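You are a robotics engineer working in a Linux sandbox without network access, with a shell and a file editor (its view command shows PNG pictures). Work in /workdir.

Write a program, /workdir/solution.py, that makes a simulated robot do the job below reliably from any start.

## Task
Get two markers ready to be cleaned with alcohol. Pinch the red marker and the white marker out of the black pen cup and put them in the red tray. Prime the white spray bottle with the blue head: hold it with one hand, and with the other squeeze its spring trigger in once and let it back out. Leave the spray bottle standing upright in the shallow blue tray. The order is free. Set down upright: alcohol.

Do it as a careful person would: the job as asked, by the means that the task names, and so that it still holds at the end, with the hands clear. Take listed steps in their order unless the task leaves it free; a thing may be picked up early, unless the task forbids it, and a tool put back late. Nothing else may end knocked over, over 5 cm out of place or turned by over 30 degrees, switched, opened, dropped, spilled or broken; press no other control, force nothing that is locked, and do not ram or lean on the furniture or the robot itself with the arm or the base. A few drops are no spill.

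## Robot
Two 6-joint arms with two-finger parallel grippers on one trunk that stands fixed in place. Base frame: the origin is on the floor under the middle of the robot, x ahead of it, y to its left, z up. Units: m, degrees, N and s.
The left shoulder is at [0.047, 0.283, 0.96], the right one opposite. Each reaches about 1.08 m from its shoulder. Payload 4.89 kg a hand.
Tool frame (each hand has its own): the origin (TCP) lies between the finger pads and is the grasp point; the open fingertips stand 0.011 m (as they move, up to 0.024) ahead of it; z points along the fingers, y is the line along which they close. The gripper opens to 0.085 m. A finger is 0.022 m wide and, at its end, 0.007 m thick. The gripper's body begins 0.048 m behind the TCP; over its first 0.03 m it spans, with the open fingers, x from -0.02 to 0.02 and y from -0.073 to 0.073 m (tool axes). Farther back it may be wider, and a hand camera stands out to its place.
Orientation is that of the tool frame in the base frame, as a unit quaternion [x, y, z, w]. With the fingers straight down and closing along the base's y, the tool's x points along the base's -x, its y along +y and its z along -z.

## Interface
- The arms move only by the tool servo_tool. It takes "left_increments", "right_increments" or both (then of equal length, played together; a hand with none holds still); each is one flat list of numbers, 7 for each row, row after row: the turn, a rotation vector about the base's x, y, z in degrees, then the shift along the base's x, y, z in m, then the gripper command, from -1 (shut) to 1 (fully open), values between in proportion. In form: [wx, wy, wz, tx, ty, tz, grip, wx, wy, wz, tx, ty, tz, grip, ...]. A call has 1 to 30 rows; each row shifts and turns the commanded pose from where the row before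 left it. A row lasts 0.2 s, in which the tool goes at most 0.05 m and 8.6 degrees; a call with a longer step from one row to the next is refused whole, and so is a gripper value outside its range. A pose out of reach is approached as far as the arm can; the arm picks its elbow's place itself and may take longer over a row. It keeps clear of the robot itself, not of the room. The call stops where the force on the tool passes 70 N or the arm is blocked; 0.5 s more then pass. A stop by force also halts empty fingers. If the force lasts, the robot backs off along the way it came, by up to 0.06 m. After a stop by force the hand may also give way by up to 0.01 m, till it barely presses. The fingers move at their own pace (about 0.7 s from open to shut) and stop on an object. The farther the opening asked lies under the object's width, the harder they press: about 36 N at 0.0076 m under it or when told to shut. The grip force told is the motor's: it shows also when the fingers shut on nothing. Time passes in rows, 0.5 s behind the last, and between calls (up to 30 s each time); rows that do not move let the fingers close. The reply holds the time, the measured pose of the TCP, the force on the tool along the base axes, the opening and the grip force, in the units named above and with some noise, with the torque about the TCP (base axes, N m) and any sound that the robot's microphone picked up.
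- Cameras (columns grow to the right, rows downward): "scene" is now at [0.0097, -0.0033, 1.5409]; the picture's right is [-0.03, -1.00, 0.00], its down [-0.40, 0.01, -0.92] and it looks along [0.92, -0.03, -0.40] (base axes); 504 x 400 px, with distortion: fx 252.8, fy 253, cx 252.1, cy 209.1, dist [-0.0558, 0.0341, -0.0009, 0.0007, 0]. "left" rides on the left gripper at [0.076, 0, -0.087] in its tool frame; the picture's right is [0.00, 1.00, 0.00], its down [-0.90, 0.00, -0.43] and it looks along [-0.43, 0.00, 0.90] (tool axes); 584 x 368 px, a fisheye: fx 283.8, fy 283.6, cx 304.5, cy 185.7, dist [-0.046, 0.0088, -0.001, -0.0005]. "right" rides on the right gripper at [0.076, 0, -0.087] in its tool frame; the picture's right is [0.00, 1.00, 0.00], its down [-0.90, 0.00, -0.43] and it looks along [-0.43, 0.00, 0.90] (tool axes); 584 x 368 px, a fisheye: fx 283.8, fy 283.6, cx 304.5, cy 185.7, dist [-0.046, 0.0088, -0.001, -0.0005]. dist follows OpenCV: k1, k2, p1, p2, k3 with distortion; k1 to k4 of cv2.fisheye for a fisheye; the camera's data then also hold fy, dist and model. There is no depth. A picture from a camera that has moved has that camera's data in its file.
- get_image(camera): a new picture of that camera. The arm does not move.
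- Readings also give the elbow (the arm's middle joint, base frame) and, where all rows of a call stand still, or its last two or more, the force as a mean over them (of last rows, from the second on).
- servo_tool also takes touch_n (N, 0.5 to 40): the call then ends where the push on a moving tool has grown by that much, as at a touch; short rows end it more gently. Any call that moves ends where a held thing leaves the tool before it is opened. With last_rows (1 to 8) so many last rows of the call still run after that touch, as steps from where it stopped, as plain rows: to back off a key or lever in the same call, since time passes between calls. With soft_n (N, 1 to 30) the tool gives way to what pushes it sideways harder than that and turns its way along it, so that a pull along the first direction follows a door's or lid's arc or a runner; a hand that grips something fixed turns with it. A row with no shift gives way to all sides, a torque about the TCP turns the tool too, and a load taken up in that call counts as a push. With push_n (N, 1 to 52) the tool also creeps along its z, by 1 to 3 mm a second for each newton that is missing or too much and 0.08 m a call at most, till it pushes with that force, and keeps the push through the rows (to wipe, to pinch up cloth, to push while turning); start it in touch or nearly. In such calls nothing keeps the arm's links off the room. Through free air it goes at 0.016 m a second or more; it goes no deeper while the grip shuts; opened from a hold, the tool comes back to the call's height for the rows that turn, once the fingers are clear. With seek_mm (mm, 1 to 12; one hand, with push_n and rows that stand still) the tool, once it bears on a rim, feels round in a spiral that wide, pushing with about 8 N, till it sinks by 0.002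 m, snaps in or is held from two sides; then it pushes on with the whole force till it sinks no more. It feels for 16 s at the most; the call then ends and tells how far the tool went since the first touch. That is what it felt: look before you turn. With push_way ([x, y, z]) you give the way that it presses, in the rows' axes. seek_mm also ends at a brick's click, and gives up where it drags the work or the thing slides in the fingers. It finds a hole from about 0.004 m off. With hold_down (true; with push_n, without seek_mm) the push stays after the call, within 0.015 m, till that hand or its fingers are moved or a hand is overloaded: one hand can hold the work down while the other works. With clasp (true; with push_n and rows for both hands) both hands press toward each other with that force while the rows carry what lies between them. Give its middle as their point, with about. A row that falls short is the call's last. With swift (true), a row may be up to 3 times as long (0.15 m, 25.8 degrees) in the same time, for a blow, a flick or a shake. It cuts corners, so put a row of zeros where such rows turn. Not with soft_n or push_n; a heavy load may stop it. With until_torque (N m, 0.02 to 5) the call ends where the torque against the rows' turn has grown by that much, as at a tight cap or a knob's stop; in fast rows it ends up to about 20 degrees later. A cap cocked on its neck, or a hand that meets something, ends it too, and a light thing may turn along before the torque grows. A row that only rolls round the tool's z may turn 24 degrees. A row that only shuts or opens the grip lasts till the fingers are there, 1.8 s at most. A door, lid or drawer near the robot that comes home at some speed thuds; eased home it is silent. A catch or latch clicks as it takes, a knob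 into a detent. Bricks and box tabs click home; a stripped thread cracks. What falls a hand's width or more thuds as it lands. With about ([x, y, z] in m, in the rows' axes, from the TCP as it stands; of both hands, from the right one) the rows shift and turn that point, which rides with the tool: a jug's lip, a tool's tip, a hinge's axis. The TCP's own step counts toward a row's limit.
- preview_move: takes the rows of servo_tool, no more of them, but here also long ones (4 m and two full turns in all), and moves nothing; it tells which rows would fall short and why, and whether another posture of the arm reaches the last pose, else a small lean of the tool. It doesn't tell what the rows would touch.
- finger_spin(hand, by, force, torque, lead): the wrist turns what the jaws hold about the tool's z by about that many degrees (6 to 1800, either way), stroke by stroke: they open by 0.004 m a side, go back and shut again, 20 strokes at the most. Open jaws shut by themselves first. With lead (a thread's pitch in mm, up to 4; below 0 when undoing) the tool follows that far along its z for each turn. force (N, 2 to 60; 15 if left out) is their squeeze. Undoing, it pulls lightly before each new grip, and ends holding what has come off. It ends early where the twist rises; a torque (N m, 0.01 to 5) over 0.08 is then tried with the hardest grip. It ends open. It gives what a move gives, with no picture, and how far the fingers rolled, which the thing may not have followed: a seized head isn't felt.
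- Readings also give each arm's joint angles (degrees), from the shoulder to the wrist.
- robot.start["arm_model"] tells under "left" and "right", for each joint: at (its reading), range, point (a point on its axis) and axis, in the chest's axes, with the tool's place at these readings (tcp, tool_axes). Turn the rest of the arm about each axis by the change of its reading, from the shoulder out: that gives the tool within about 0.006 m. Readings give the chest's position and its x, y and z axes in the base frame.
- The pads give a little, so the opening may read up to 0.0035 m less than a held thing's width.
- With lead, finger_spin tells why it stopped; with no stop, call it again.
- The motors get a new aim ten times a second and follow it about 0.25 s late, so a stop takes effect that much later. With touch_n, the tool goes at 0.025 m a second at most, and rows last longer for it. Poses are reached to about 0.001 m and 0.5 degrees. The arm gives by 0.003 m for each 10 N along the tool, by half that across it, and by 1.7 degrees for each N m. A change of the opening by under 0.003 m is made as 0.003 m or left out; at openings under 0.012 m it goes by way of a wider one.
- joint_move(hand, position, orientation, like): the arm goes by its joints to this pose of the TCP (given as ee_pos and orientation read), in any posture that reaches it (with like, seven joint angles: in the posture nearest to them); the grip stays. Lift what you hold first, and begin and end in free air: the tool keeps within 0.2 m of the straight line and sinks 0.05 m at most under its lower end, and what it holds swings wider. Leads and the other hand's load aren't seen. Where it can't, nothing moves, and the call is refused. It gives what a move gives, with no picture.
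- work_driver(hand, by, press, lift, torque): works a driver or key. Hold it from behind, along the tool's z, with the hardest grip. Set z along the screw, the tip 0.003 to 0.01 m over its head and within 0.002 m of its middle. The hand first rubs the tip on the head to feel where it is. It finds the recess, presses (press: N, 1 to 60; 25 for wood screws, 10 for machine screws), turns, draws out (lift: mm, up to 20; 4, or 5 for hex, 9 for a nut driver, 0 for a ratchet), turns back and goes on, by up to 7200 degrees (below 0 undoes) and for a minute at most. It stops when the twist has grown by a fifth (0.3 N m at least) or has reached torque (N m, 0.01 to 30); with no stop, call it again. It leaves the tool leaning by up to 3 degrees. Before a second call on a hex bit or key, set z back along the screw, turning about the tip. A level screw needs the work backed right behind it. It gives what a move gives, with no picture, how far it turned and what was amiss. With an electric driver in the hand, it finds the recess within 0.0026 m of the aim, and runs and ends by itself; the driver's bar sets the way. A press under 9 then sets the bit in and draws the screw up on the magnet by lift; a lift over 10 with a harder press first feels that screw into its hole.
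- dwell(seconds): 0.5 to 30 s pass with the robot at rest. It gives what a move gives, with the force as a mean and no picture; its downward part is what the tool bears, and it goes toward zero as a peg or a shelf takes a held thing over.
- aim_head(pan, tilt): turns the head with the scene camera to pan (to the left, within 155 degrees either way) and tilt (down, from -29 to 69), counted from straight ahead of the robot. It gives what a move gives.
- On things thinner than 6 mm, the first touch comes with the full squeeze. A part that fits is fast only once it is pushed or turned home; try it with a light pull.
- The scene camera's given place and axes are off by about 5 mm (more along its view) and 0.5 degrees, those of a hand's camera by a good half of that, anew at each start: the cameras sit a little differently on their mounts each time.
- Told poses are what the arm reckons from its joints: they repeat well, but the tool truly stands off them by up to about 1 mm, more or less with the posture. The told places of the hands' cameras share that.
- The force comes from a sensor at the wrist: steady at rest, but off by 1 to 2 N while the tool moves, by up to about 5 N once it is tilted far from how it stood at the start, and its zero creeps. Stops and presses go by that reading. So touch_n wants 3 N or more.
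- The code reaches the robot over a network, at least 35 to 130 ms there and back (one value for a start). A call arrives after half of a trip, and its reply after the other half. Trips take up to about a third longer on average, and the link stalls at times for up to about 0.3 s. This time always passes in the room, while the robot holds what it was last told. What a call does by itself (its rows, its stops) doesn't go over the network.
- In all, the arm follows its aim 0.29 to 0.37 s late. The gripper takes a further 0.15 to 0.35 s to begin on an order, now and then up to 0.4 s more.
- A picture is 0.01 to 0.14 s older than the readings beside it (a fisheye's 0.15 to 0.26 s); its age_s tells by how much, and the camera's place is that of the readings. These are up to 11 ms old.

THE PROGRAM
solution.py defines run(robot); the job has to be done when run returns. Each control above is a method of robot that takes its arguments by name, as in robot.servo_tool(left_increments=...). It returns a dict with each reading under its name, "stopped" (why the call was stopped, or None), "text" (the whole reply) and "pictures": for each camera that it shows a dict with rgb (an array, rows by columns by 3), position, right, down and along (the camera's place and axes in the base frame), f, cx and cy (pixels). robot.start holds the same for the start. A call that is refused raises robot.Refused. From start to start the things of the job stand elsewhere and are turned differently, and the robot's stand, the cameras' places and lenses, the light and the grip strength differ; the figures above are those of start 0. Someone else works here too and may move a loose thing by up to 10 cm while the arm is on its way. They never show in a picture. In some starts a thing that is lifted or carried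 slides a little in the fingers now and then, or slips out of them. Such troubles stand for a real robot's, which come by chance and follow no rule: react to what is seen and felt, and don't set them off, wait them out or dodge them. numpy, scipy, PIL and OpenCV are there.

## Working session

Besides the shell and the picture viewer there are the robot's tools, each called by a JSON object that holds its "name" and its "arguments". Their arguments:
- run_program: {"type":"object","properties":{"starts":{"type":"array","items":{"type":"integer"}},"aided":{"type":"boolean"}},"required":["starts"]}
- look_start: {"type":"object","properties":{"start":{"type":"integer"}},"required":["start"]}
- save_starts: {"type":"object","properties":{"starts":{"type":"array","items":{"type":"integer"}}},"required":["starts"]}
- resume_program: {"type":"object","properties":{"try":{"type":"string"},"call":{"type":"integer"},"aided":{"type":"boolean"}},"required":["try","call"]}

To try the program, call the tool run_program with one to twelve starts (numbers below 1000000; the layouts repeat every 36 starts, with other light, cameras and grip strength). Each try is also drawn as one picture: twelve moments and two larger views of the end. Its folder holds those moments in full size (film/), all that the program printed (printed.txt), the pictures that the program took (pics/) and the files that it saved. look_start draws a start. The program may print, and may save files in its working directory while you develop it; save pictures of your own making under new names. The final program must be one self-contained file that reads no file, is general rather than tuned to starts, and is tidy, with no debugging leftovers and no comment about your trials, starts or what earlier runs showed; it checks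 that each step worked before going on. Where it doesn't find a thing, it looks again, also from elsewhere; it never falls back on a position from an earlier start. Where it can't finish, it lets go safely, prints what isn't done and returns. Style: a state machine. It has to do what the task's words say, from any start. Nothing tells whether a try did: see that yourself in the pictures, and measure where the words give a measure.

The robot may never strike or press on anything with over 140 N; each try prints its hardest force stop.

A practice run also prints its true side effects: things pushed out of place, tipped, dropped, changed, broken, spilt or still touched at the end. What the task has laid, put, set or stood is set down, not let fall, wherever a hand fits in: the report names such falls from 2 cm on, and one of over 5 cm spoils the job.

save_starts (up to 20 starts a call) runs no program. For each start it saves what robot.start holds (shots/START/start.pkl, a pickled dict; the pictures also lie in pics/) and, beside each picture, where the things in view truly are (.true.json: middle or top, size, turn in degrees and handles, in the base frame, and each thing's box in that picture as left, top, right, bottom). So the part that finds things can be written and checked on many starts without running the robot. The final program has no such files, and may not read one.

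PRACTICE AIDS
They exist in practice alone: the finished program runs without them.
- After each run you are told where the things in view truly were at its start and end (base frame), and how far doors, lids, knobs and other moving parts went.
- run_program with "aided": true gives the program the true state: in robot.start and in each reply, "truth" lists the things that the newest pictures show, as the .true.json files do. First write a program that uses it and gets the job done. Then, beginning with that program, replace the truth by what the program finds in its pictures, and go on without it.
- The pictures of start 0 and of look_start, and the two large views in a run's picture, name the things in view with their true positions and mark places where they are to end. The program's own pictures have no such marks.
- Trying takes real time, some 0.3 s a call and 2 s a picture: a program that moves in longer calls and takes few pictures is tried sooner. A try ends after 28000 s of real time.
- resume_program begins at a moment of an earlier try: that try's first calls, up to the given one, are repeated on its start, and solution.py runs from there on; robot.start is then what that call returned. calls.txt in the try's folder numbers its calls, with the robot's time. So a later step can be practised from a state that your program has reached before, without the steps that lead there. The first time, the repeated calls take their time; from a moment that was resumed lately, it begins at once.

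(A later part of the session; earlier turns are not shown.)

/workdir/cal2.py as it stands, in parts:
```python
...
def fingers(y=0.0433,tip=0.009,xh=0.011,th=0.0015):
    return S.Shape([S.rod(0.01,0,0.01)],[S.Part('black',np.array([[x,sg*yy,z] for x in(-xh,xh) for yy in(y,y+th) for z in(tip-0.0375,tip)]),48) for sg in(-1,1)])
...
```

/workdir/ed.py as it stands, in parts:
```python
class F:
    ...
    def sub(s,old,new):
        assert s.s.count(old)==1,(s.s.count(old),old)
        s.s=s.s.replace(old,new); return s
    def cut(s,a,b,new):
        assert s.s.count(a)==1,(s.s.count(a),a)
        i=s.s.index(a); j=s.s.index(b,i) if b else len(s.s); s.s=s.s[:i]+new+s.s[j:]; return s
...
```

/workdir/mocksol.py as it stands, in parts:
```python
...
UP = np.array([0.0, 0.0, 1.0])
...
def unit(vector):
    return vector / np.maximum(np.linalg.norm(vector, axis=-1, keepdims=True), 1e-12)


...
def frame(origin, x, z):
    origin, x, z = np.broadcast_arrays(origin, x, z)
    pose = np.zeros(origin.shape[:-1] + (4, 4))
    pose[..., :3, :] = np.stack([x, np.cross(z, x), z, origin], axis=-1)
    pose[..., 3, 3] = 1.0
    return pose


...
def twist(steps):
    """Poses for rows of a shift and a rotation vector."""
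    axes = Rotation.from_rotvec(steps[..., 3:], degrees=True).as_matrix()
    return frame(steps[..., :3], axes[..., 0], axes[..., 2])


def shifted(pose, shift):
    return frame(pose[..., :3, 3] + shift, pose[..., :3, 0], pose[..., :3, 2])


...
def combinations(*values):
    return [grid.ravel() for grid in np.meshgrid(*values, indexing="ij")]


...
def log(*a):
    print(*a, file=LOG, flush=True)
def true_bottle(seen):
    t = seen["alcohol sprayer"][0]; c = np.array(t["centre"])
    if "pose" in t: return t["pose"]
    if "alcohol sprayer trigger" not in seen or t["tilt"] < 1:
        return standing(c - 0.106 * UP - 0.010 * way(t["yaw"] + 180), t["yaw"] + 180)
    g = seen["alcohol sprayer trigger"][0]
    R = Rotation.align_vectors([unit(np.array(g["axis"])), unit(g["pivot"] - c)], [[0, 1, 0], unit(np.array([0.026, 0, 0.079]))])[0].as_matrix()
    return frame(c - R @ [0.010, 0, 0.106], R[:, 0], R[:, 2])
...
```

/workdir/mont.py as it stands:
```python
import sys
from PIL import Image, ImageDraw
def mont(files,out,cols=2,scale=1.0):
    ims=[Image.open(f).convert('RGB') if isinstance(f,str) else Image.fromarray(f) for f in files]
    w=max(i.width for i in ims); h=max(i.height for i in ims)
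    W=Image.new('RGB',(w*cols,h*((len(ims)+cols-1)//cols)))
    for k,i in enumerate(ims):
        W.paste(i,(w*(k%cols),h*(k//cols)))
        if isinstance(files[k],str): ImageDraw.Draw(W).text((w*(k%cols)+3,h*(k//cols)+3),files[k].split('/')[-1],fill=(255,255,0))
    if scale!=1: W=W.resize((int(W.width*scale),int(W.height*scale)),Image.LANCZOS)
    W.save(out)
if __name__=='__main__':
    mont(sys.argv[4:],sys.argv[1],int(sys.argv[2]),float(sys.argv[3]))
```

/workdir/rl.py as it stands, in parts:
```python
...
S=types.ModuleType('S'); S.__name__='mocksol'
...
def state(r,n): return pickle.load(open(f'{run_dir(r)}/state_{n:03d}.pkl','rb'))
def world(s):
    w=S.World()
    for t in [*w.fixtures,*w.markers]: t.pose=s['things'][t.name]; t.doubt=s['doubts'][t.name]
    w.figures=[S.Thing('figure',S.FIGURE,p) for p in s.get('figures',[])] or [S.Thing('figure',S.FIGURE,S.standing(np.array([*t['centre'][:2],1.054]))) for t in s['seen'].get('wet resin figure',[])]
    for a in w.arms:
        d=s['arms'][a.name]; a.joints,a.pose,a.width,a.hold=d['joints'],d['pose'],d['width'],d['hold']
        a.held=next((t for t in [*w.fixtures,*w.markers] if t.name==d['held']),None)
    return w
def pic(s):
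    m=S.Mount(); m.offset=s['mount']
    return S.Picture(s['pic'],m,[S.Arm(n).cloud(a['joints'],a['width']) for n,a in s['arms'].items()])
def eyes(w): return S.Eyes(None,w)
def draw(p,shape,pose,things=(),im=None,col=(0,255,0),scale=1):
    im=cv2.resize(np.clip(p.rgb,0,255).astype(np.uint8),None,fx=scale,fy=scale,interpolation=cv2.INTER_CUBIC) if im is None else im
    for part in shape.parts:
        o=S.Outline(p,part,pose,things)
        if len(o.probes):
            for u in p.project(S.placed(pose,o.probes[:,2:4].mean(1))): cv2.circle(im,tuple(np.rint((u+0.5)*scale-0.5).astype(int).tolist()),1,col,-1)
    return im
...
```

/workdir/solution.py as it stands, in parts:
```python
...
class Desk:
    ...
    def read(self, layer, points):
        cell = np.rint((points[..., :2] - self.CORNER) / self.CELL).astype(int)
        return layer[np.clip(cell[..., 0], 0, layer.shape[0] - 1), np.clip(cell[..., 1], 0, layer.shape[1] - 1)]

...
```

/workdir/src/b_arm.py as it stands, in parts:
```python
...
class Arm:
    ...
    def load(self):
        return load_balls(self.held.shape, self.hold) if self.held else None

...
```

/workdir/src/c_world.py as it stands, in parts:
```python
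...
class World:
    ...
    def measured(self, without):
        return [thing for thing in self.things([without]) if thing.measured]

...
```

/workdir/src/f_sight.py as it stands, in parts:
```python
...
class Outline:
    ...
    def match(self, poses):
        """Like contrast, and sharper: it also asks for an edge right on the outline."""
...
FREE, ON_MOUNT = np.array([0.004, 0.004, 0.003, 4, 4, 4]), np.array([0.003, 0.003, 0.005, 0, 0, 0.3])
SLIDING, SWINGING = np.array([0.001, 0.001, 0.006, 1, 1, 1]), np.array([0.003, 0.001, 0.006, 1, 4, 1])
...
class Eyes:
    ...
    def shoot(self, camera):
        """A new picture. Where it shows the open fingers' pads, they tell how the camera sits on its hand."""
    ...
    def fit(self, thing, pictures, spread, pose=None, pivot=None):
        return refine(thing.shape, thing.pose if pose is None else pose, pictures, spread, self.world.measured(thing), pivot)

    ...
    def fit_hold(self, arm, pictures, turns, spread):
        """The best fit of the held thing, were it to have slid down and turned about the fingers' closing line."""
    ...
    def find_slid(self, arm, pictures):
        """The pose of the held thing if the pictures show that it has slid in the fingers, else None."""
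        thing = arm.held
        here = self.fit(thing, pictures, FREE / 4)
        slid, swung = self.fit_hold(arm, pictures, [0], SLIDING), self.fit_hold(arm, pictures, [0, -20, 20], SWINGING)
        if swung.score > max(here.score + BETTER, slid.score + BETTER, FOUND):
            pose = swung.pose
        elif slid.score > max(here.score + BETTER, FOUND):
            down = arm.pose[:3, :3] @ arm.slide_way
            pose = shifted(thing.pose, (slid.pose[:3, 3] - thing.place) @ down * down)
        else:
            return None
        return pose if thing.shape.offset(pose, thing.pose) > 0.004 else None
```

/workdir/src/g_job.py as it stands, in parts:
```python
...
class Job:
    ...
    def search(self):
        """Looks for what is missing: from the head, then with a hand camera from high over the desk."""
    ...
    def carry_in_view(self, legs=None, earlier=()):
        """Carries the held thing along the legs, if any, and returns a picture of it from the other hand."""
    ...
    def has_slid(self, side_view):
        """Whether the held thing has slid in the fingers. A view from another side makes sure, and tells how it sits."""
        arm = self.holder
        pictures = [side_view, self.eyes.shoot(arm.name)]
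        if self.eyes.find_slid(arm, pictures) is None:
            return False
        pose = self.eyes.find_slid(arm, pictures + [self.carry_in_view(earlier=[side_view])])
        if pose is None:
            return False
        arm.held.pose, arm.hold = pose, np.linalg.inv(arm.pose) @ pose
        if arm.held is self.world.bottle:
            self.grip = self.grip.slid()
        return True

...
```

```bash
cd /workdir && ls runs/014_start68/state_* | head -12; cat dev/logged.py | head -150
```

```text
runs/014_start68/state_134.pkl
runs/014_start68/state_136.pkl
runs/014_start68/state_137.pkl
runs/014_start68/state_141.pkl
runs/014_start68/state_143.pkl
runs/014_start68/state_144.pkl
runs/014_start68/state_147.pkl
runs/014_start68/state_152.pkl
runs/014_start68/state_154.pkl
runs/014_start68/state_155.pkl
runs/014_start68/state_157.pkl
runs/014_start68/state_170.pkl
# ---- development only
import pickle, json
LOG = open("log.txt", "w") if __name__ != "mocksol" else None
def log(*a):
    print(*a, file=LOG, flush=True)
def true_bottle(seen):
    t = seen["alcohol sprayer"][0]; c = np.array(t["centre"])
    if "pose" in t: return t["pose"]
    if "alcohol sprayer trigger" not in seen or t["tilt"] < 1:
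        return standing(c - 0.106 * UP - 0.010 * way(t["yaw"] + 180), t["yaw"] + 180)
    g = seen["alcohol sprayer trigger"][0]
    R = Rotation.align_vectors([unit(np.array(g["axis"])), unit(g["pivot"] - c)], [[0, 1, 0], unit(np.array([0.026, 0, 0.079]))])[0].as_matrix()
    return frame(c - R @ [0.010, 0, 0.106], R[:, 0], R[:, 2])
class Logged:
    def __init__(s, robot):
        s._r = robot; s.start = robot.start; s.Refused = robot.Refused; s.n = 0; s.truth = robot.start.get("truth"); s.prev = set(); s.seen = {}; s.world = None
        s.keep(s.truth)
    def keep(s, truth):
        by = {}
        for t in truth or []:
            if "top" in t and not any("centre" in u and u["name"] == t["name"] for u in truth): t = dict(t, centre=t["top"])
            if "centre" in t: by.setdefault(t["name"], []).append(t)
        for k, v in by.items():
            if len(v) >= len(s.seen.get(k, [])) or k not in ("marker pen", "wet resin figure"): s.seen[k] = v
            else:
                old = list(s.seen[k])
                for t in v:
                    i = int(np.argmin([np.linalg.norm(np.subtract(u["centre"], t["centre"])) for u in old])); old.pop(i)
                s.seen[k] = v + old
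    def __getattr__(s, name):
        f = getattr(s._r, name)
        def call(**kw):
            r = s.reply = f(**kw); s.n += 1
            s.truth = r.get("truth"); s.keep(s.truth)
            line_ = f"  [{s.n}] {name} " + (kw.get("camera", "") if name == "get_image" else f"t={r['t']} {[(k[0], len(v) // 7) for k, v in kw.items() if k.endswith('increments')]} L{r['left_ee_pos']} {r['left_grip_width']}/{r['left_grip_force']} R{r['right_ee_pos']} {r['right_grip_width']}/{r['right_grip_force']} {(r['stopped'] or '').split(';')[0]}")
            ch = []
            held = [a for a in s.world.arms if a.held] if s.world else []
            for t in s.truth or []:
                if "centre" not in t: continue
                key = (t["name"], tuple(t["centre"]), t.get("yaw"), t.get("tilt"), t.get("now"))
                if key not in s.prev and "trigger" not in t["name"] or (t.get("now") or 0) > 1:
                    ch.append(f"{t['name'][:9]} {t['centre']} y{t.get('yaw')} t{t.get('tilt')} {t.get('now', '')}")
                s.prev.add(key)
            if held and name != "get_image" and s.seen:
                a = held[0]; R = Rotation.from_quat(r[a.name + "_orientation"]).as_matrix(); p = np.array(r[a.name + "_ee_pos"])
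                mid = (a.hold @ [0.010, 0, 0.106, 1] if a.held.shape is BOTTLE else a.hold[:, 3])[:3]
                rel = min(((np.array(t["centre"]) - p) @ R - mid for t in s.seen["alcohol sprayer" if a.held.shape is BOTTLE else "marker pen"]), key=np.linalg.norm)
                ch.append(f"HOLD {np.rint(rel * 1000).astype(int).tolist()} F{r[a.name + '_wrist_force']}")
            log(line_ + ("\n        " + " | ".join(ch) if ch else ""))
            extra = [l for l in r.get("text", "").split("\n") if "sound" in l or "heard" in l or "micro" in l]
            if extra: log("        TEXT", extra, [k for k in r if "left" not in k and "right" not in k])
            return r
        return call
```

```bash
cd /workdir && cat > t1.py <<'E'
from rl import *
import rl
ims=[]
for ns in [(136,137),(154,155)]:
    ss=[state('014_start68',n) for n in ns]
    w=world(ss[-1]); ps=[pic(s) for s in ss]; e=eyes(w)
    arm=[a for a in w.arms if a.held][0]
    T=S.true_bottle(ss[-1]['seen'])
    print('true hold',np.linalg.inv(arm.pose)@T, 'model',arm.hold,sep='\n')
    print('true score',e.fit(w.bottle,ps,S.FREE/4,T)[:2], [e.fit(w.bottle,[p],S.FREE/4,T)[:2] for p in ps])
    for p in ps: ims.append(draw(p,S.BOTTLE,T,w.measured(w.bottle)))
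cv2.imwrite('v.png',np.vstack([np.hstack(ims[:2]),np.hstack(ims[2:])])[...,::-1])
E
python3 t1.py; grep -n "slide_way" dev/*.py | head
```

```text
true hold
[[-0.264 -0.023  0.964 -0.151]
 [-0.044 -0.998 -0.035  0.007]
 [ 0.963 -0.052  0.263 -0.069]
 [ 0.     0.     0.     1.   ]]
model
[[ 0.174  0.     0.985 -0.072]
 [-0.    -1.    -0.    -0.   ]
 [ 0.985  0.    -0.174  0.021]
 [ 0.     0.     0.     1.   ]]
true score (np.float32(0.4632145), 0.7067307692307693) [(np.float32(0.5863613), 0.7980769230769231), (np.float32(0.05729882), 0.6057692307692307)]
true hold
[[-0.383  0.007  0.924 -0.139]
 [-0.01  -1.     0.003 -0.   ]
 [ 0.924 -0.008  0.383 -0.085]
 [ 0.     0.     0.     1.   ]]
model
[[-0.061  0.002  0.998 -0.157]
 [ 0.008 -1.     0.002 -0.   ]
 [ 0.998  0.008  0.061 -0.021]
 [ 0.     0.     0.     1.   ]]
true score (np.float32(0.37831554), 0.7692307692307693) [(np.float32(0.534889), 0.8942307692307693), (np.float32(0.23453538), 0.6442307692307693)]
dev/extra.py:16:            a.slide_way = unit(-a.hold[:3, 2] * [1, 0, 1]); a.held.pose = a.pose @ a.hold; job.set_down.discard(a.held)
```

View /workdir/v.png

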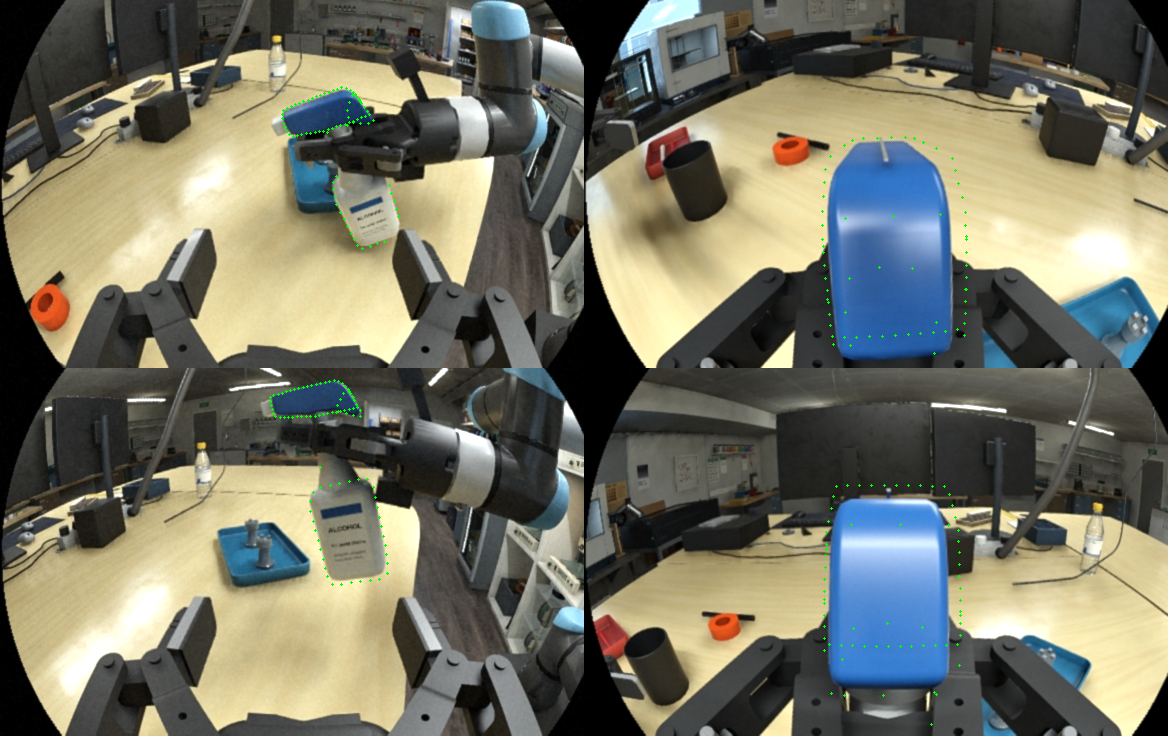

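```bash
cd /workdir && ls *.py *.sh; grep -ln "find_slid" *.py; sed -n '/^class Logged/,$p' dev/logged.py | sed -n '38,200p'
```

```text
all.sh
build.sh
cal.py
cal2.py
col.py
ds.py
ed.py
ev1.py
ev10.py
ev11.py
ev12.py
ev13.py
ev2.py
ev3.py
ev4.py
ev5.py
ev6.py
ev7.py
ev8.py
ev9.py
explib.py
grips.py
gw.py
holds.py
kin.py
lg.sh
mock.py
mocksol.py
mont.py
moved.py
pr.py
rep.py
resume.py
rl.py
show.sh
solution.py
summ.py
t.py
t1.py
t2.py
t3.py
t4.py
vis.py
vl.py
mocksol.py
solution.py
t.py
            if extra: log("        TEXT", extra, [k for k in r if "left" not in k and "right" not in k])
            return r
        return call
```

```bash
cd /workdir && cat t.py | head -60; cat build.sh; ls dev; cat dev/tail.py 2>/dev/null | head -120
```

```text
from ed import F
with F('src/e_drive.py') as f:
    f.cut("""        self.note(reply)
        for arm in self.world.arms:
            thing""","""                arm.held = None""","""        self.note(reply)
        if "held thing left" in reply["text"]:
            self.note(self.robot.dwell(seconds=1.5))  # The fingers may still catch it by a narrower part.
        for arm in self.world.arms:
            thing = arm.held
            if thing and arm.width < 0.3 * arm.held_width:
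""")
    f.cut("    def servo(self","        return self.call(self.robot.servo_tool","""    def servo(self, arm, poses, **options):
        poses = np.concatenate([arm.pose[None], poses])
        rows = np.column_stack([turn_between(poses[:-1], poses[1:]), np.diff(poses[:, :3, 3], axis=0),
                                np.full(len(poses) - 1, np.clip(2 * arm.asked_width / OPEN - 1, -1, 1))])
""")
    f.cut("            self.servo(arm, np.array([arm.pose] * 7), np.full","    def grasp(","""            arm.asked_width = width
            self.servo(arm, np.array([arm.pose] * 7))

""")
    f.sub("""        arm.held, arm.hold, arm.held_width = thing, hold, found
""","""        arm.held, arm.hold, arm.held_width = thing, hold, found
        arm.slide_way = unit(-arm.pose[2, :3] * [1, 0, 1])
""")
with F('src/b_arm.py') as f:
    f.sub("""        self.held = self.hold = self.held_width = None
""","""        self.held = self.held_width = None
        self.hold = self.slide_way = None  # How the held thing sits, and which way it may slide, in the tool frame.
""")
with F('src/f_sight.py') as f:
    f.cut("    def fit_hold(","    def find_slid(",'''    def fit_hold(self, arm, pictures, turns, spread):
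        """The best fit of the held thing, were it to have slid down and turned about the fingers' closing line."""
        fits = []
        for slide, turn in itertools.product((0, 0.02, 0.04, 0.065, 0.09), turns):
            swung = arm.pose @ twist(np.array([0, 0, 0, 0, turn, 0.0]))
            pivot = swung @ frame(np.zeros(3), np.cross([0, 1, 0], arm.slide_way), arm.slide_way)
            fits.append(self.fit(arm.held, pictures, spread, swung @ shifted(arm.hold, slide * arm.slide_way), pivot))
        return max(fits, key=lambda fit: fit.score * fit.shown ** 0.5)

''')
    f.sub("""            pose = shifted(thing.pose, thing.local(slid.pose[:3, 3])[2] * thing.pose[:3, 2])
""","""            down = arm.pose[:3, :3] @ arm.slide_way
            pose = shifted(thing.pose, (slid.pose[:3, 3] - thing.place) @ down * down)
""")
with F('src/d_plan.py') as f:
    f.sub("TRIGGER_MIDDLE = 0.0100","TRIGGER_MIDDLE = 0.015")
with F('src/g_job.py') as f:
    f.sub("driver.open_toward(presser, bottle.pose[:3, 0], TRIGGER_TRAVEL)","driver.set_width(presser, OPEN)")
    f.sub("SQUEEZE, SQUEEZED, TRIGGER_TRAVEL = 0.040, (0.044, 0.055), 0.011","SQUEEZE, SQUEEZED = 0.040, (0.044, 0.055)")
    f.sub("""        regrip = min(*rest.values(), 100) + REGRIP_COST
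        costs = [2 * grip_cost(world, grip, bottle.pose[None])[0]
                 + min(rest[grip], regrip + grip.cost + 1.5 * (not grip.frees_trigger and not self.primed))
""","""        regrip, lying = min(*rest.values(), 100) + REGRIP_COST, not bottle.upright
        costs = [2 * grip_cost(world, grip, bottle.pose[None])[0]
                 + min(rest[grip] + 100 * lying, regrip + grip.cost + 1.5 * (not grip.frees_trigger and not self.primed))
""")
    f.sub("""        if self.primed:
            return State.STAND_BOTTLE
        return State.PRIME_BOTTLE if grip.frees_trigger else State.PUT_ASIDE
""","""        if lying or not (self.primed or grip.frees_trigger):
#!/bin/bash
cd /workdir
CORE="src/a_head.py src/b_arm.py src/c_world.py src/d_plan.py src/e_drive.py src/f_sight.py src/g_job.py"
case $1 in
mock) cat $CORE dev/logged.py dev/truth_eyes.py dev/tail.py > mocksol.py;;
dev) cat $CORE dev/logged.py dev/watch.py dev/tail.py $2 > solution.py;;
final) cat $CORE > solution.py;;
esac
exp1.py
extra.py
logged.py
tail.py
truth_eyes.py
watch.py


def run(robot):
    import time
    job = Job(Logged(robot))
    job.driver.robot.world = job.world; job.eyes.job = job
    for state in State:
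        name = state.name.lower()
        if hasattr(job, name):
            def wrap(f, name=name):
                def g():
                    log("==", name); t = time.process_time()
                    try:
                        r = f()
                        if name == "take_bottle": g = job.grip; log(f"grip{g.arm.name[0]}{g.pose[2, 3] * 1000:.0f}/{heading_of(g.pose[:3, 2]):.0f}" + "N" * (g.opening < OPEN))
                        return r
                    except Setback as e: log("SETBACK", e); log("   LAST", job.driver.robot.reply.get("text", "").replace("\n", " / ")[:1500]); raise
                    finally: log("   cpu %.1f" % (time.process_time() - t))
                return g
            setattr(job, name, wrap(getattr(job, name)))
    if 'restore' in globals(): restore(job)
    job.run()
    return job
```

```bash
cd /workdir && cat dev/watch.py; cat holds.py; cat dev/extra.py; cat lg.sh
```

```text
# ---- development only: what the eyes measure, against the truth where it is told
def true_of(seen, thing, w):
    if not seen: return None
    try:
        def foot(t, z=DESK): return standing(np.array([*t["centre"][:2], z]), t["yaw"])
        if thing.shape is BOTTLE: return true_bottle(seen)
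        if thing is w.red_tray: return foot(seen["red tray"][0])
        if thing is w.blue_tray: return foot(seen["drip tray"][0])
        if thing is w.cup: return standing(foot(seen["pen cup"][0])[:3, 3])
        t = min(seen["marker pen" if "marker" in thing.name else "wet resin figure"], key=lambda t: np.linalg.norm(t["centre"] - thing.place))
        if "marker" in thing.name: return shifted(thing.pose, np.array(t["centre"]) - thing.place)
        return foot(t, DESK + TRAY_FLOOR)
    except Exception as e: return None
_Eyes = Eyes
class Eyes(_Eyes):
    def tell(s, what, thing, fit=None):
        if thing.pose is None: return log("  *", what, thing.name, "none")
        t = true_of(s.robot.seen, thing, s.world); e = ""
        if t is not None: e = f"ERR {np.rint(1000 * (thing.place - t[:3, 3])).astype(int).tolist()} off {1000 * thing.shape.offset(thing.pose, t):.0f}"
        log("  *", what, thing.name, thing.place.round(3).tolist(), f"z{thing.pose[:3, 2].round(2).tolist()} y{heading_of(thing.pose[:3, 0]):.0f}", f"{fit.score:.2f}/{fit.shown:.2f}" if fit else "-", e)
    def shoot(s, camera):
        picture = super().shoot(camera); w = s.world
        pickle.dump(dict(n=s.robot.n, camera=camera, truth=s.robot.truth, pic=s.robot.reply["pictures"][camera], seen=s.robot.seen, mount=picture.mount.offset, figures=[f.pose for f in w.figures],
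                         arms={a.name: dict(joints=a.joints, pose=a.pose, width=a.width, held=a.held and a.held.name, hold=a.hold) for a in w.arms},
                         things={t.name: t.pose for t in [*w.fixtures, *w.markers]}, doubts={t.name: t.doubt for t in [*w.fixtures, *w.markers]}), open(f"state_{s.robot.n:03d}.pkl", "wb"))
        return picture
    def map_desk(s, pictures):
        super().map_desk(pictures); d = s.world.desk
        np.savez_compressed("desk.npz", top=d.beyond < 0, bare=d.room > 0)
    def fit(s, *a, **k):
        s.last = super().fit(*a, **k); s.all = getattr(s, "all", []) + [s.last]; return s.last
    def find(s, *a, **k):
        s.found = super().find(*a, **k); return s.found
    def locate(s, thing, pictures): super().locate(thing, pictures); s.tell("locate", thing, s.found)
    def measure(s, thing, pictures):
        super().measure(thing, pictures); s.tell("measure", thing, s.found)
        if thing is s.world.blue_tray:
            for f in s.world.figures: s.tell("measure", f, s.fit(f, pictures, ROUND))
    def has_moved(s, thing, pictures, tolerance):
        r = super().has_moved(thing, pictures, tolerance)
        if r or tolerance < 0.03: log("  * moved?", thing.name, r, f"{s.last.score:.2f}/{s.last.shown:.2f} d{1000 * apart(s.last.pose, thing.pose)[0]:.0f}")
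        return r
    def find_slid(s, arm, pictures):
        s.all = []; r = super().find_slid(arm, pictures); k = lambda f: f.score * f.shown ** 0.5; th = copy.copy(arm.held)
        if r is not None: th.pose = r
        s.tell(f"hold slide {1000 * th.shape.offset(th.pose, arm.held.pose):.0f} here {s.all[0].score:.2f} slid {max(s.all[1:6], key=k).score:.2f} swung {max(s.all[6:], key=k).score:.2f} dist {[round(float(np.linalg.norm(p.position - th.middle)), 2) for p in pictures]}", th)
        return r
import sys,re
for d in sys.argv[1:]:
    out=[];last=None
    for l in open(d+'/log.txt'):
        if l.startswith('==') and 'choose' not in l: out.append(l[3:8].upper())
        m=re.search(r'HOLD (\[.*?\])',l)
        if m:
            v=eval(m.group(1))
            if last is None or max(abs(a-b) for a,b in zip(v,last))>=2: out.append(str(v).replace(' ','')); last=v
        if 'TEXT' in l or 'SETBACK' in l: out.append(l.strip()[:100])
    print(d[5:],' '.join(out))

def restore(job):
    import base64, zlib
    d = pickle.loads(zlib.decompress(base64.b64decode(b'eJztmw9wE1UexxOStlA5y6hIAccGhIMZPRwPHFRoF/Fk5Y94MN4NVBRSuu1G0ySkCW3504RDPJSgHKZS0FMKiIKnooCCw5FFtILCHP//QxcKU0oPSK9FUwi79/a93WQ3ySavTsW5uf0NM3n79vPe77u/99vf7psuXmPVMxN00Ob6B/rSXbTFVlzqF9pdSx1Oc4WpwO5yWSn/8/6B4B9JNK1e+xJpPkgGWBNBnBp3D0m4eu797m/lnUni/IzCJ4e+8hcKcqwpf8/fn/hIGPDp0z/2nU0GXmDO76he8yUZWFPpHTatNh9ygRfbZv7p+oEHScLx7bAV2++rIYmrfP1vPOeWk0Szba7RMGgQ5HSiJWgQQdSgKF9nJ1VocgHVEbkHDj5ffOJAfzJwpcpv1HetlA1rnD19SPP1b5Fc6XRkQJQ7NuS9QTuae6nIkLyDxh7B9rZDboaDspmmux0RtUH1URdHj7mv9d2PlbPHDyA23XbkcO7Uil9AbZcCq5tSRDdQP8e2vSp7JBloLMg498ebeXK9N64v6V6yGkUXnc6NDohwgTNlp49cPrVVTe9VHtrP0du1jLa4KFOJ2fkS5ZQkD3dtmLwimO8HCVE98Z+D89PAiu+Y+3JL99VAMrNgz9IJ56GL4Uvqaj+YkRuUTq8CKQIHGEFCLF3++rkjy1H+SgITSWk72XffhWntkJwp5G+M4NKdhsOH9m0CgrdUTqz99BRJ7L/0bPWJ98eAsO6o+mzrxlxRcPPLR4sWUdLp0UAwHHCaJI7+2O+5ieXHkOAkOdZuwW5feqHdXeCCBYM2RBC6S7SZFW12jzZ7R5t9Ik23L6PIUux2UqXi1ae6KRqPvf5G60JTqpsiwI7ee9eH1wamvilOP9jrve1l+AHA0Nhw5t5OY7aPSanxZBGVfvBrruM1Uj5jKUXZYE3PMlun22m71QRrO8wyodtoM5dQ/vizvvTplM3lhNUf1PdNj07qVjCeDKxqXnejwbqIJFru3TKhaUGO4MEyS6S23v3X+zt1Bdm5brlgK0jiByGpHn+V8hkqzGV+kilgoDKf0WWxuvxjdb7MIrvdNdVld0ydheZoti56ompeOkm0wpFDKbfZ1yNGHKhEluJi6RLox9QBejic9MKrQ8fWfhAkA28JAkd/BWbPftO17UUPKMS02VZojaQdYL964WFizhUysNS2bPEzdcMAK4YzxWnKl1Zinwlm8qW53E4b+DWayy1wYjJQN2Xgta/fmAKeiUczcx2rj0ZWC4xyWGbaXejqL4BTmbkzyEC1IK/yOpi94OkDzevCIII2O4igVxzm61JKu11T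7eAx4lekw4gh4rwgbl0KnRaHVLZRpGRdPgMIO3LbKC5c4IwUHynV6DwI7P38d7f/2diTJBi4KOMoegTJjBGlSJlCPwd8ZqIaZhKFIa/yTnFJGr9n5t9hqwYltZtwheujJUh06ftH54d+21gha+wcDA36pljom3587GR6JLoPj8OLABkEhM/ctYlyq/q+iB4owLcU5fb4HlE4Is43ylXgW8x3dd+Rm3kjmhH0NJYfutnyBZZvaZnlvnfBexP4Tu8HFm0l5Va+DCEl0R4p/tDpKBAD0zdvv1//LBh/B8xoScdu6R5mhJR0rCGJmqYF4Kb/N4x/PiPp0Ek6pKA2o1QXErBbGeUygZpusZlQdY+mRPwpUVhDA6wAoCoKa9N2EkxIfnLXrLNPScJqaOcG0zfvyBrr4YI/ChdnarwwlMpgHpTEcHGkuhcvQ1n4GmFejBSeI8KNPzeqRl741CWJhU+SlaTwxctUvCWiqEU6pEyeIKzJRPDuN+ss0DUbjBaKUmG+FKwvYbXJlDW2oCEx2RS3iv8RMaGMuMwOyuS0W63RMhLtEpVcKYImq/1BkF9P1vwgKfkMZY+ssRyRqZQ0i+nvNrtBRXWWoC2K0UoVuVCLpqyF/vHg1w5+pffTutiXs0DTF7MuThoHtiU128reDR5iUz2WIxUabX7E0dH5kIebYL7Wzpcqjndtx8teWpml0EX7SWLz5tJLG4trfEaHvTS60ZqyYdGdxnoGSK4eVT7xteFgSzX4hCHU906SqAepkf2mG73PUYsPL62u9YLkHMyO25e/XxiQ1+P3eWDij/Y+/OGkijyk/Sp/7ZVlNTNIYsD4PgfoAdPIgOV4jbngbhN4jO9eELRb/tCe97408GylYejpFbSBfltSXftYr8rbSl+Tv8HPX+Sbd09PMvD54jlPtNz/CfTijQQQzamP9kgNUTUcnS2LOPKwmCSqivMXPmA8hq+aBpvL9Z3c/UdlrqVXSYJ37r/9yuSP+wsbVmE/2xss8kMPLG1bOAi87wyD8UNCNl9u2FDdpx+ILtzPgopct+udZWtKjGRgbY35/E8UJwquDDStLHyLDKD97EogeM1T1d+3NoG7qUZ43NnbEWY3ejyP3GfSaaaZZppppplmmmmmmWaaafa/b9kMFmbkgwl6H8mO6dATfDgBFyr3KjuyeJ6Pxww8/11sB89747gc0Nsi7yYEjo3jPEJ3i3Icz4cSuBXsvHScgY7jLiQL9UcEiYdxF0KI/ZxMhWCMEtPzvPxMBJNFWugfkcGrWPRCGD1jYHLUOC7CsVlMFquGySLNelhPvToXifRZPgklu5BkEC+LdAqOx+ViV0jNWEwuhMlxmByPyzGYXBCTC2NyHCYnRjo1x2JyIUwujMnxuByDybGYXAiT4zA5GGkcjsHkgphcGJPjcTkvJsdiciFMjsPkeFyOweSCmFwIk+MwOd6LySV5JCgsiMmFMTnNNNNMM80000wzzTS7Jeb3GQvMTkr7uEEzzTTTTDPNNNNMM8000+z/zGL/NK9iRMKPIOIsi0/IeWK8CJ8dxH2LgLpZpdeE8+XwShAeJ+AIuOP1SofoawJVLuZP5+qc8uOGBNdBSJttJool5eSm7ldpv/B8+tlHryfCFFxCIIHfW8l1tL64+TgCjwvn4HGhrI7lwh08H4d5HSqWlGvD4RrASQ8GtwOczMHg5oGTRGpO+FszDhcGt7ioj0jGhcB9B+YDacFlJONYxIHlCcfWSQXHgLoXBK4zUnBeUJURFzKE1TlOKJCACwJOf8qjyoUFjkWc7hFClQtBjod+dZ1zVLmg8NQIgl+DgGSpciw8CblgMo4RngeAC0EuQ5XzCnWQkziDKqcTS3gKjpMOU3N6iQsl5zJwOF76OC81l4M4PVrCsArnFR8PYL6knPQJCJiPSxZnVh/hwBh1LmiI8q1J1jcofhTICPN6k3BZMo5V58KEjAuq5ynvkXG8et5LLCNddzJOuAQMjhO4tFvP3RS43qk5UHl5ZgAm58HjpC9uknHzZe1byRk6eD49gcl58Djdr8Nxv5JffI5oP6dW/37ufOpckPdicToPePym5kI6zw0egwticqxy34DLqcaPweZyOpTzKv1yHczxcRznEftTcCE+IeeN5WBlbONScjBLmlNzsCKzS1Jy2wSO0UX/N4AKN0e6uoykHCd8K8ml5mBcwhhcG9iqKLiwGhdGnHQdXI+EXAvwrOB4fULuJ/4yX63gGCIRd5Xf7dmi4OC7TBz3rxteD9yd5kQ4fSKuDtxprIIL6cDmNI4LgDuNUc6nM+niOY83lhMQIiHnVXDwgInhwkImw0NCijO8+FhOyNA8BYcWMZZjUnN+96D/AiBWneE=')));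 w = job.world
    job.driver.robot.seen = {**d["seen"], **job.driver.robot.seen}; job.driver.robot.n = 130
    A = lambda x: None if x is None else np.array(x)
    w.desk = Desk(*[np.unpackbits(np.frombuffer(d[k], np.uint8)).reshape(210, 320) > 0 for k in ("top", "bare")]); job.mapped = True
    np.savez_compressed("desk.npz", top=w.desk.beyond < 0, bare=w.desk.room > 0)
    for t in w.fixtures + w.markers: t.pose, t.doubt = A(d["things"][t.name]), d["doubts"][t.name]
    w.figures = [Thing("figure", FIGURE, A(p)) for p in d["figures"]]
    job.set_down = {m for m in w.markers if m.pose is not None and w.red_tray.surrounds(m.place)}; job.primed = True
    for a in w.arms:
        e = d["arms"][a.name]
        if e["held"]:
            a.held = next(t for t in w.fixtures + w.markers if t.name == e["held"]); a.hold = A(e["hold"]); a.held_width = e["width"]; a.asked_width = 0.0
            a.slide_way = unit(-a.hold[:3, 2] * [1, 0, 1]); a.held.pose = a.pose @ a.hold; job.set_down.discard(a.held)
            if a.held is w.bottle: job.grip = min((g for g in job.grips if g.arm is a and g.flipped == a.flipped), key=lambda g: np.abs(g.pose @ a.hold - np.eye(4)).sum())
    search = job.search
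    def once():
        job.search = search; job.driver.call(job.driver.robot.dwell, seconds=1.5); return State.RECOVER
    job.search = once
#!/bin/bash
# lg.sh RUN [pattern]: the notable lines of the logs
for d in runs/$1_start*; do echo "#### $d"; grep -v "^  \[" $d/log.txt | grep -v "^        \|cpu\|== choose\|== survey\|LAST" | grep -E "${2:-.}" | cut -c1-${3:-190}; done
```

```bash
cd /workdir && cp -r src src_v3 && cat > t.py <<'E'
from ed import F
with F('src/f_sight.py') as f:
    f.cut("    def fit_hold(","        if swung.score >",'''    def fit_hold(self, arm, pictures, seeds, spread):
        """The best fit of the held thing near these poses, with the spread's z along its slide and y across the pads."""
        across, fits = np.cross([0, 1, 0], arm.slide_way), []
        for pose in seeds:
            turned_tool = pose @ np.linalg.inv(arm.hold)
            pivot = frame(arm.pose[:3, 3], turned_tool[:3, :3] @ across, turned_tool[:3, :3] @ arm.slide_way)
            fits.append(self.fit(arm.held, pictures, spread, pose, pivot))
        return max(fits, key=lambda fit: fit.score * fit.shown ** 0.5)

    def swung_seeds(self, arm, side_views):
        """For each turn about the fingers' closing line, the best pose of the held thing anywhere between the fingers."""
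        slide, depth = combinations(np.arange(0, 0.11, 0.004), np.arange(-0.056, 0.025, 0.004))
        steps = slide[:, None] * arm.slide_way + depth[:, None] * unit(UP - arm.slide_way[2] * arm.slide_way)
        tools = arm.pose @ twist(np.arange(-40, 41, 10.0)[:, None] * [0, 0, 0, 0, 1, 0])
        return [pose for tool in tools
                for pose in search(arm.held.shape, side_views, [tool @ arm.hold], steps @ tool[:3, :3].T, count=1)]

    def find_slid(self, arm, own_view, side_views):
        """The pose of the held thing if the pictures show that it has slid in the fingers, else None."""
        thing, pictures, down = arm.held, [own_view, *side_views], arm.pose[:3, :3] @ arm.slide_way
        here = self.fit(thing, pictures, FREE / 4)
        slid = self.fit_hold(arm, pictures, [shifted(thing.pose, slide * down) for slide in (0, 0.02, 0.04, 0.065, 0.09)], SLIDING)
        swung = self.fit_hold(arm, pictures, [slid.pose, *self.swung_seeds(arm, side_views)], SWINGING)
''')
    f.sub("""            down = arm.pose[:3, :3] @ arm.slide_way
            pose = shifted(thing.pose, (slid""","""            pose = shifted(thing.pose, (slid""")
with F('src/g_job.py') as f:
    f.sub("""        pictures = [side_view, self.eyes.shoot(arm.name)]
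        if self.eyes.find_slid(arm, pictures) is None:
            return False
        pose = self.eyes.find_slid(arm, pictures + [self.carry_in_view(earlier=[side_view])])
""","""        own_view = self.eyes.shoot(arm.name)
        if self.eyes.find_slid(arm, own_view, [side_view]) is None:
            return False
        pose = self.eyes.find_slid(arm, own_view, [side_view, self.carry_in_view(earlier=[side_view])])
""")
with F('dev/watch.py') as f:
    f.sub("""    def find_slid(s, arm, pictures):
        s.all = []; r = super().find_slid(arm, pictures);""","""    def find_slid(s, arm, own, sides):
        s.all = []; r = super().find_slid(arm, own, sides); pictures = [*sides, own];""")
E
python3 t.py; grep -n "find_slid" -A8 dev/truth_eyes.py
cat > ts.py <<'E'
"""regression of find_slid on stored runs"""
from rl import *
import sys,time
from multiprocessing import Pool
def cases(d):
    ns=[];out=[]
    for l in open(d+'/log.txt'):
        m=re.match(r'  \[(\d+)\] get_image',l)
        if m: ns.append(int(m.group(1)))
        if '* hold slide' in l:
            k=l.split('dist')[1].split(']')[0].count(',')+1
            out.append((d,ns[-k:],l.strip()))
    return out
def one(c):
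    d,ns,l=c
    ss=[pickle.load(open(f'{d}/state_{n:03d}.pkl','rb')) for n in ns]
    w=world(ss[-1]); ps=[pic(s) for s in ss]; e=eyes(w)
    arm=[a for a in w.arms if a.held][0]; th=arm.held
    arm.slide_way=S.unit(-arm.hold[:3,2]*[1,0,1]); th.pose=arm.pose@arm.hold
    seen=ss[-1]['seen']
    def err(p):
        if th.shape is S.BOTTLE: return np.linalg.norm((p@[0.010,0,0.106,1])[:3]-seen['alcohol sprayer'][0]['centre'])
        return min(np.linalg.norm(p[:3,3]-t['centre']) for t in seen['marker pen'])
    t=time.time(); r=e.find_slid(arm,ps[1],ps[::2]); t=time.time()-t
    return d[-11:],ns,th.name[:5],round(1000*err(th.pose)),None if r is None else round(1000*err(r)),round(t,1),l[7:48]
if __name__=='__main__':
    cs=[c for pat in sys.argv[1:] for d in sorted(glob.glob(f'runs/{pat}*')) for c in cases(d)]
    with Pool(2) as p: rs=p.map(one,cs)
    print(len(rs),'cases; mean time',np.mean([r[5] for r in rs]))
    for r in rs:
        if r[3]>4 or r[4] is not None: print(*r)
E
OMP_NUM_THREADS=1 timeout 570 python3 ts.py 014 013 012
```

```text
38:    def find_slid(s, arm, pictures): return Nonemultiprocessing.pool.RemoteTraceback: 
"""
Traceback (most recent call last):
  File "/workdir/ts.py", line 24, in one
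    t=time.time(); r=e.find_slid(arm,ps[1],ps[::2]); t=time.time()-t
                                     ~~^^^
IndexError: list index out of range
"""

The above exception was the direct cause of the following exception:

Traceback (most recent call last):
  File "/workdir/ts.py", line 28, in <module>
    with Pool(2) as p: rs=p.map(one,cs)
                          ~~~~~^^^^^^^^
IndexError: list index out of range
```

```bash
cd /workdir && sed -i 's/    def find_slid(s, arm, pictures): return None/    def find_slid(s, arm, own, sides): return None/' dev/truth_eyes.py && sed -i 's/            out.append((d,ns\[-k:\],l.strip()))/            if k>1: out.append((d,ns[-k:],l.strip()))/' ts.py && OMP_NUM_THREADS=1 timeout 570 python3 ts.py 014 013 012
```

```text
118 cases; mean time 3.6771186440677974
014_start68 [136, 137] spray 95 3 3.8 slide 0 here 0.02 slid 0.13 swung 0.18 di
014_start68 [143, 144] spray 93 3 3.3 slide 88 here 0.03 slid 0.13 swung 0.28 d
014_start68 [143, 144, 147] spray 92 3 5.2 slide 88 here 0.01 slid 0.12 swung 0.26 d
014_start68 [154, 155] spray 32 2 3.4 slide 68 here 0.26 slid 0.26 swung 0.35 d
014_start68 [154, 155, 157] spray 32 4 5.2 slide 64 here 0.25 slid 0.28 swung 0.47 d
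014_start68 [201, 202] spray 24 2 4.0 slide 24 here 0.13 slid 0.56 swung 0.56 d
014_start68 [201, 202, 205] spray 23 2 6.3 slide 24 here 0.12 slid 0.61 swung 0.61 d
013_start66 [115, 116] spray 5 None 3.9 slide 0 here 0.45 slid 0.46 swung 0.46 di
013_start66 [147, 148] spray 16 2 4.0 slide 15 here 0.17 slid 0.43 swung 0.43 d
013_start66 [147, 148, 150] spray 17 2 6.0 slide 15 here 0.14 slid 0.43 swung 0.43 d
013_start68 [50, 51] white 7 None 2.3 slide 0 here 0.85 slid 0.94 swung 0.94 di
013_start68 [178, 179] spray 35 4 3.5 slide 0 here 0.10 slid 0.13 swung 0.18 di
013_start68 [213, 214] spray 5 None 3.4 slide 0 here 0.51 slid 0.52 swung 0.52 di
/012_start2 [161, 163, 164] spray 5 None 5.6 slide 0 here 0.58 best-off 6 dist [0.28, 
012_start47 [115, 117, 118] spray 14 4 5.8 slide 14 here 0.24 best-off 0 dist [0.31,
012_start48 [97, 99, 100] red m 5 None 2.8 slide 0 here 0.47 best-off 11 dist [0.48,
012_start55 [164, 166, 167] spray 99 5 5.6 slide 98 here 0.03 best-off 0 dist [0.35,
```

```bash
cd /workdir && ./build.sh mock && python3 mock.py 0 7 | tail -3; ./build.sh dev && python3 -c "import ast;ast.parse(open('solution.py').read())" && grep -c restore solution.py
```

```text
0  12s robot 386s pinch lay_m pinch lay_m take_ prime stand finis ['gripr75/180', 'Both markers lie in the red tray, and the primed spray bottle stands in the blue tray.', 'm:h0.22,e-0.28 a:h0.11,e-0.15']
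7  13s robot 429s pinch lay_m pinch lay_m take_ put_a take_ prime stand finis ['gripl75/90', 'gripr75/180', 'Both markers lie in the red tray, and the primed spray bottle stands in the blue tray.', 'm:h0.24,e-0.21 a:h0.07,e-0.26']
1
```

{"name": "run_program", "arguments": {"starts": [70,71,72,73,74,75], "aided": true}}

```text
start 70: the program ran to its end; ended at 646 s after 211 calls; force stops 0; side effects: none; picture: runs/015_start70/film.png
truly, at the start (base frame, m): alcohol sprayer middle [0.854, -0.179, 1.156], turned 22.0 degrees; alcohol sprayer trigger middle [0.827, -0.191, 1.217], turned to -0.0 degrees (shut 0.0, open 20.0); marker pen middle [0.874, 0.18, 1.129], turned 0.0 degrees; red tray middle [0.747, 0.445, 1.067], turned -152.0 degrees; marker pen middle [0.853, 0.192, 1.129], turned 0.0 degrees
truly, at the end (base frame, m): alcohol sprayer middle [0.896, -0.445, 1.16], turned 63.0 degrees; alcohol sprayer trigger middle [0.883, -0.471, 1.221], turned to -0.0 degrees (shut 0.0, open 20.0); drip tray top [0.909, -0.443, 1.054], turned -19.0 degrees; marker pen middle [0.757, 0.426, 1.061], turned 119.0 degrees; red tray middle [0.747, 0.445, 1.067], turned -152.0 degrees; marker pen middle [0.739, 0.46, 1.061], turned -64.0 degrees
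truly, parts that move: alcohol sprayer trigger turns from 0 (shut) to 20 (open) degrees: -0 at the start, -0 to 20 on the way, -0 at the end
PRIME_BOTTLE: there is no way to carry the spray bottle
Both markers lie in the red tray, and the primed spray bottle stands in the blue tray.

start 71: the program ran to its end; ended at 623 s after 210 calls; force stops 0; side effects: none; picture: runs/015_start71/film.png
truly, at the start (base frame, m): alcohol sprayer middle [0.991, -0.094, 1.156], turned -64.0 degrees; alcohol sprayer trigger middle [0.978, -0.067, 1.217], turned to -0.0 degrees (shut 0.0, open 20.0); drip tray top [0.597, -0.298, 1.054], turned -153.0 degrees; marker pen middle [0.774, 0.18, 1.129], turned 0.0 degrees; red tray middle [0.809, 0.522, 1.067], turned -98.0 degrees; marker pen middle [0.753, 0.192, 1.129], turned 0.0 degrees; wet resin figure middle [0.561, -0.316, 1.08], turned 27.0 degrees; drip tray middle [0.597, -0.298, 1.062], turned -153.0 degrees
truly, at the end (base frame, m): alcohol sprayer middle [0.603, -0.284, 1.16], turned -63.0 degrees; alcohol sprayer trigger middle [0.589, -0.257, 1.221], turned to -0.0 degrees (shut 0.0, open 20.0); drip tray top [0.597, -0.298, 1.054], turned -153.0 degrees; marker pen middle [0.826, 0.519, 1.061], turned -8.0 degrees; red tray middle [0.809, 0.522, 1.067], turned -98.0 degrees; marker pen middle [0.778, 0.527, 1.061], turned -8.0 degrees; wet resin figure middle [0.561, -0.316, 1.08], turned 27.0 degrees
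truly, parts that move: alcohol sprayer trigger turns from 0 (shut) to 20 (open) degrees: -0 at the start, -0 to 20 on the way, -0 at the end
LAY_MARKER: the white marker slipped out of the left hand
Both markers lie in the red tray, and the primed spray bottle stands in the blue tray.

start 72: the program ran to its end; ended at 455 s after 152 calls; force stops 0; side effects: none; picture: runs/015_start72/film.png
truly, at the start (base frame, m): alcohol sprayer middle [0.686, 0.008, 1.156], turned 61.0 degrees; alcohol sprayer trigger middle [0.672, -0.018, 1.217], turned to -0.0 degrees (shut 0.0, open 20.0); drip tray top [0.688, -0.376, 1.054], turned -63.0 degrees; marker pen middle [0.824, 0.13, 1.129], turned 0.0 degrees; red tray middle [0.914, 0.451, 1.067], turned 163.0 degrees; marker pen middle [0.803, 0.142, 1.129], turned 0.0 degrees; wet resin figure middle [0.661, -0.322, 1.08], turned 117.0 degrees
truly, at the end (base frame, m): alcohol sprayer middle [0.67, -0.371, 1.16], turned 19.0 degrees; alcohol sprayer trigger middle [0.642, -0.381, 1.221], turned to -0.0 degrees (shut 0.0, open 20.0); drip tray top [0.688, -0.376, 1.054], turned -63.0 degrees; marker pen middle [0.921, 0.47, 1.061], turned -109.0 degrees; red tray middle [0.914, 0.451, 1.067], turned 163.0 degrees; marker pen middle [0.908, 0.431, 1.061], turned -108.0 degrees
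truly, parts that move: alcohol sprayer trigger turns from 0 (shut) to 20 (open) degrees: -0 at the start, -0 to 20 on the way, -0 at the end
Both markers lie in the red tray, and the primed spray bottle stands in the blue tray.

start 73: the program ran to its end; ended at 1127 s after 369 calls; force stops 0; side effects: none; picture: runs/015_start73/film.png
truly, at the start (base frame, m): alcohol sprayer middle [0.926, -0.051, 1.156], turned 44.0 degrees; alcohol sprayer trigger middle [0.905, -0.072, 1.217], turned to -0.0 degrees (shut 0.0, open 20.0); drip tray top [0.695, -0.234, 1.054], turned 47.0 degrees; marker pen middle [0.824, 0.08, 1.129], turned 0.0 degrees; red tray middle [0.855, 0.287, 1.067], turned 155.0 degrees; marker pen middle [0.803, 0.092, 1.129], turned 0.0 degrees; wet resin figure middle [0.654, -0.278, 1.08], turned -133.0 degrees; drip tray middle [0.695, -0.234, 1.062], turned 47.0 degrees; wet resin figure middle [0.722, -0.205, 1.08], turned -133.0 degrees
truly, at the end (base frame, m): alcohol sprayer middle [0.66, -0.227, 1.16], turned -28.0 degrees; alcohol sprayer trigger middle [0.634, -0.213, 1.221], turned to -0.0 degrees (shut 0.0, open 20.0); drip tray top [0.695, -0.234, 1.054], turned 47.0 degrees; marker pen middle [0.847, 0.272, 1.061], turned 66.0 degrees; red tray middle [0.855, 0.287, 1.067], turned 155.0 degrees; marker pen middle [0.862, 0.307, 1.061], turned -116.0 degrees
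truly, parts that move: alcohol sprayer trigger turns from 0 (shut) to 20 (open) degrees: -0 at the start, -0 to 20 on the way, -0 at the end
PRIME_BOTTLE: there is no way to carry the spray bottle
PRIME_BOTTLE: there is no way to carry the spray bottle
PRIME_BOTTLE: there is no way to carry the spray bottle
PRIME_BOTTLE: there is no way to carry the spray bottle
PRIME_BOTTLE: there is no way to carry the spray bottle
PRIME_BOTTLE: there is no way to carry the spray bottle
PRIME_BOTTLE: there is no way to carry the spray bottle
Both markers lie in the red tray, and the primed spray bottle stands in the blue tray.

start 74: the program ran to its end; ended at 915 s after 302 calls; force stops 0; side effects: none; picture: runs/015_start74/film.png
truly, at the start (base frame, m): alcohol sprayer middle [0.904, 0.023, 1.156], turned 115.0 degrees; alcohol sprayer trigger middle [0.917, -0.004, 1.217], turned to -0.0 degrees (shut 0.0, open 20.0); drip tray top [0.717, -0.282, 1.054], turned 128.0 degrees; marker pen middle [0.824, 0.18, 1.129], turned 0.0 degrees; red tray middle [0.634, 0.419, 1.067], turned -145.0 degrees; marker pen middle [0.803, 0.192, 1.129], turned 0.0 degrees; wet resin figure middle [0.693, -0.25, 1.08], turned -52.0 degrees
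truly, at the end (base frame, m): alcohol sprayer middle [0.718, -0.295, 1.16], turned 29.0 degrees; alcohol sprayer trigger middle [0.692, -0.309, 1.221], turned to -0.0 degrees (shut 0.0, open 20.0); drip tray top [0.717, -0.282, 1.054], turned 128.0 degrees; marker pen middle [0.618, 0.441, 1.061], turned -54.0 degrees; red tray middle [0.634, 0.42, 1.067], turned -145.0 degrees; marker pen middle [0.646, 0.4, 1.061], turned -57.0 degrees
truly, parts that move: alcohol sprayer trigger turns from 0 (shut) to 20 (open) degrees: -0 at the start, -0 to 20 on the way, -0 at the end
PUT_ASIDE: the spray bottle has slid far in the right hand
PUT_ASIDE: the spray bottle has slid far in the right hand
PRIME_BOTTLE: there is no way to carry the spray bottle
PRIME_BOTTLE: there is no way to carry the spray bottle
Both markers lie in the red tray, and the primed spray bottle stands in the blue tray.

start 75: the program ran to its end; ended at 426 s after 147 calls; force stops 0; side effects: none; picture: runs/015_start75/film.png
truly, at the start (base frame, m): alcohol sprayer middle [0.88, -0.111, 1.156], turned 176.0 degrees; drip tray top [0.812, -0.486, 1.054], turned 149.0 degrees; marker pen middle [0.824, 0.13, 1.129], turned 0.0 degrees; red tray middle [0.62, 0.381, 1.067], turned -136.0 degrees; marker pen middle [0.803, 0.142, 1.129], turned 0.0 degrees
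truly, at the end (base frame, m): alcohol sprayer middle [0.81, -0.503, 1.16], turned -145.0 degrees; alcohol sprayer trigger middle [0.834, -0.485, 1.221], turned to -0.0 degrees (shut 0.0, open 20.0); drip tray top [0.812, -0.486, 1.054], turned 149.0 degrees; marker pen middle [0.604, 0.397, 1.061], turned -49.0 degrees; red tray middle [0.62, 0.381, 1.067], turned -136.0 degrees; marker pen middle [0.638, 0.363, 1.061], turned -47.0 degrees
truly, parts that move: alcohol sprayer trigger turns from 0 (shut) to 20 (open) degrees: -0 at the start, -0 to 20 on the way, -0 at the end
Both markers lie in the red tray, and the primed spray bottle stands in the blue tray.
```

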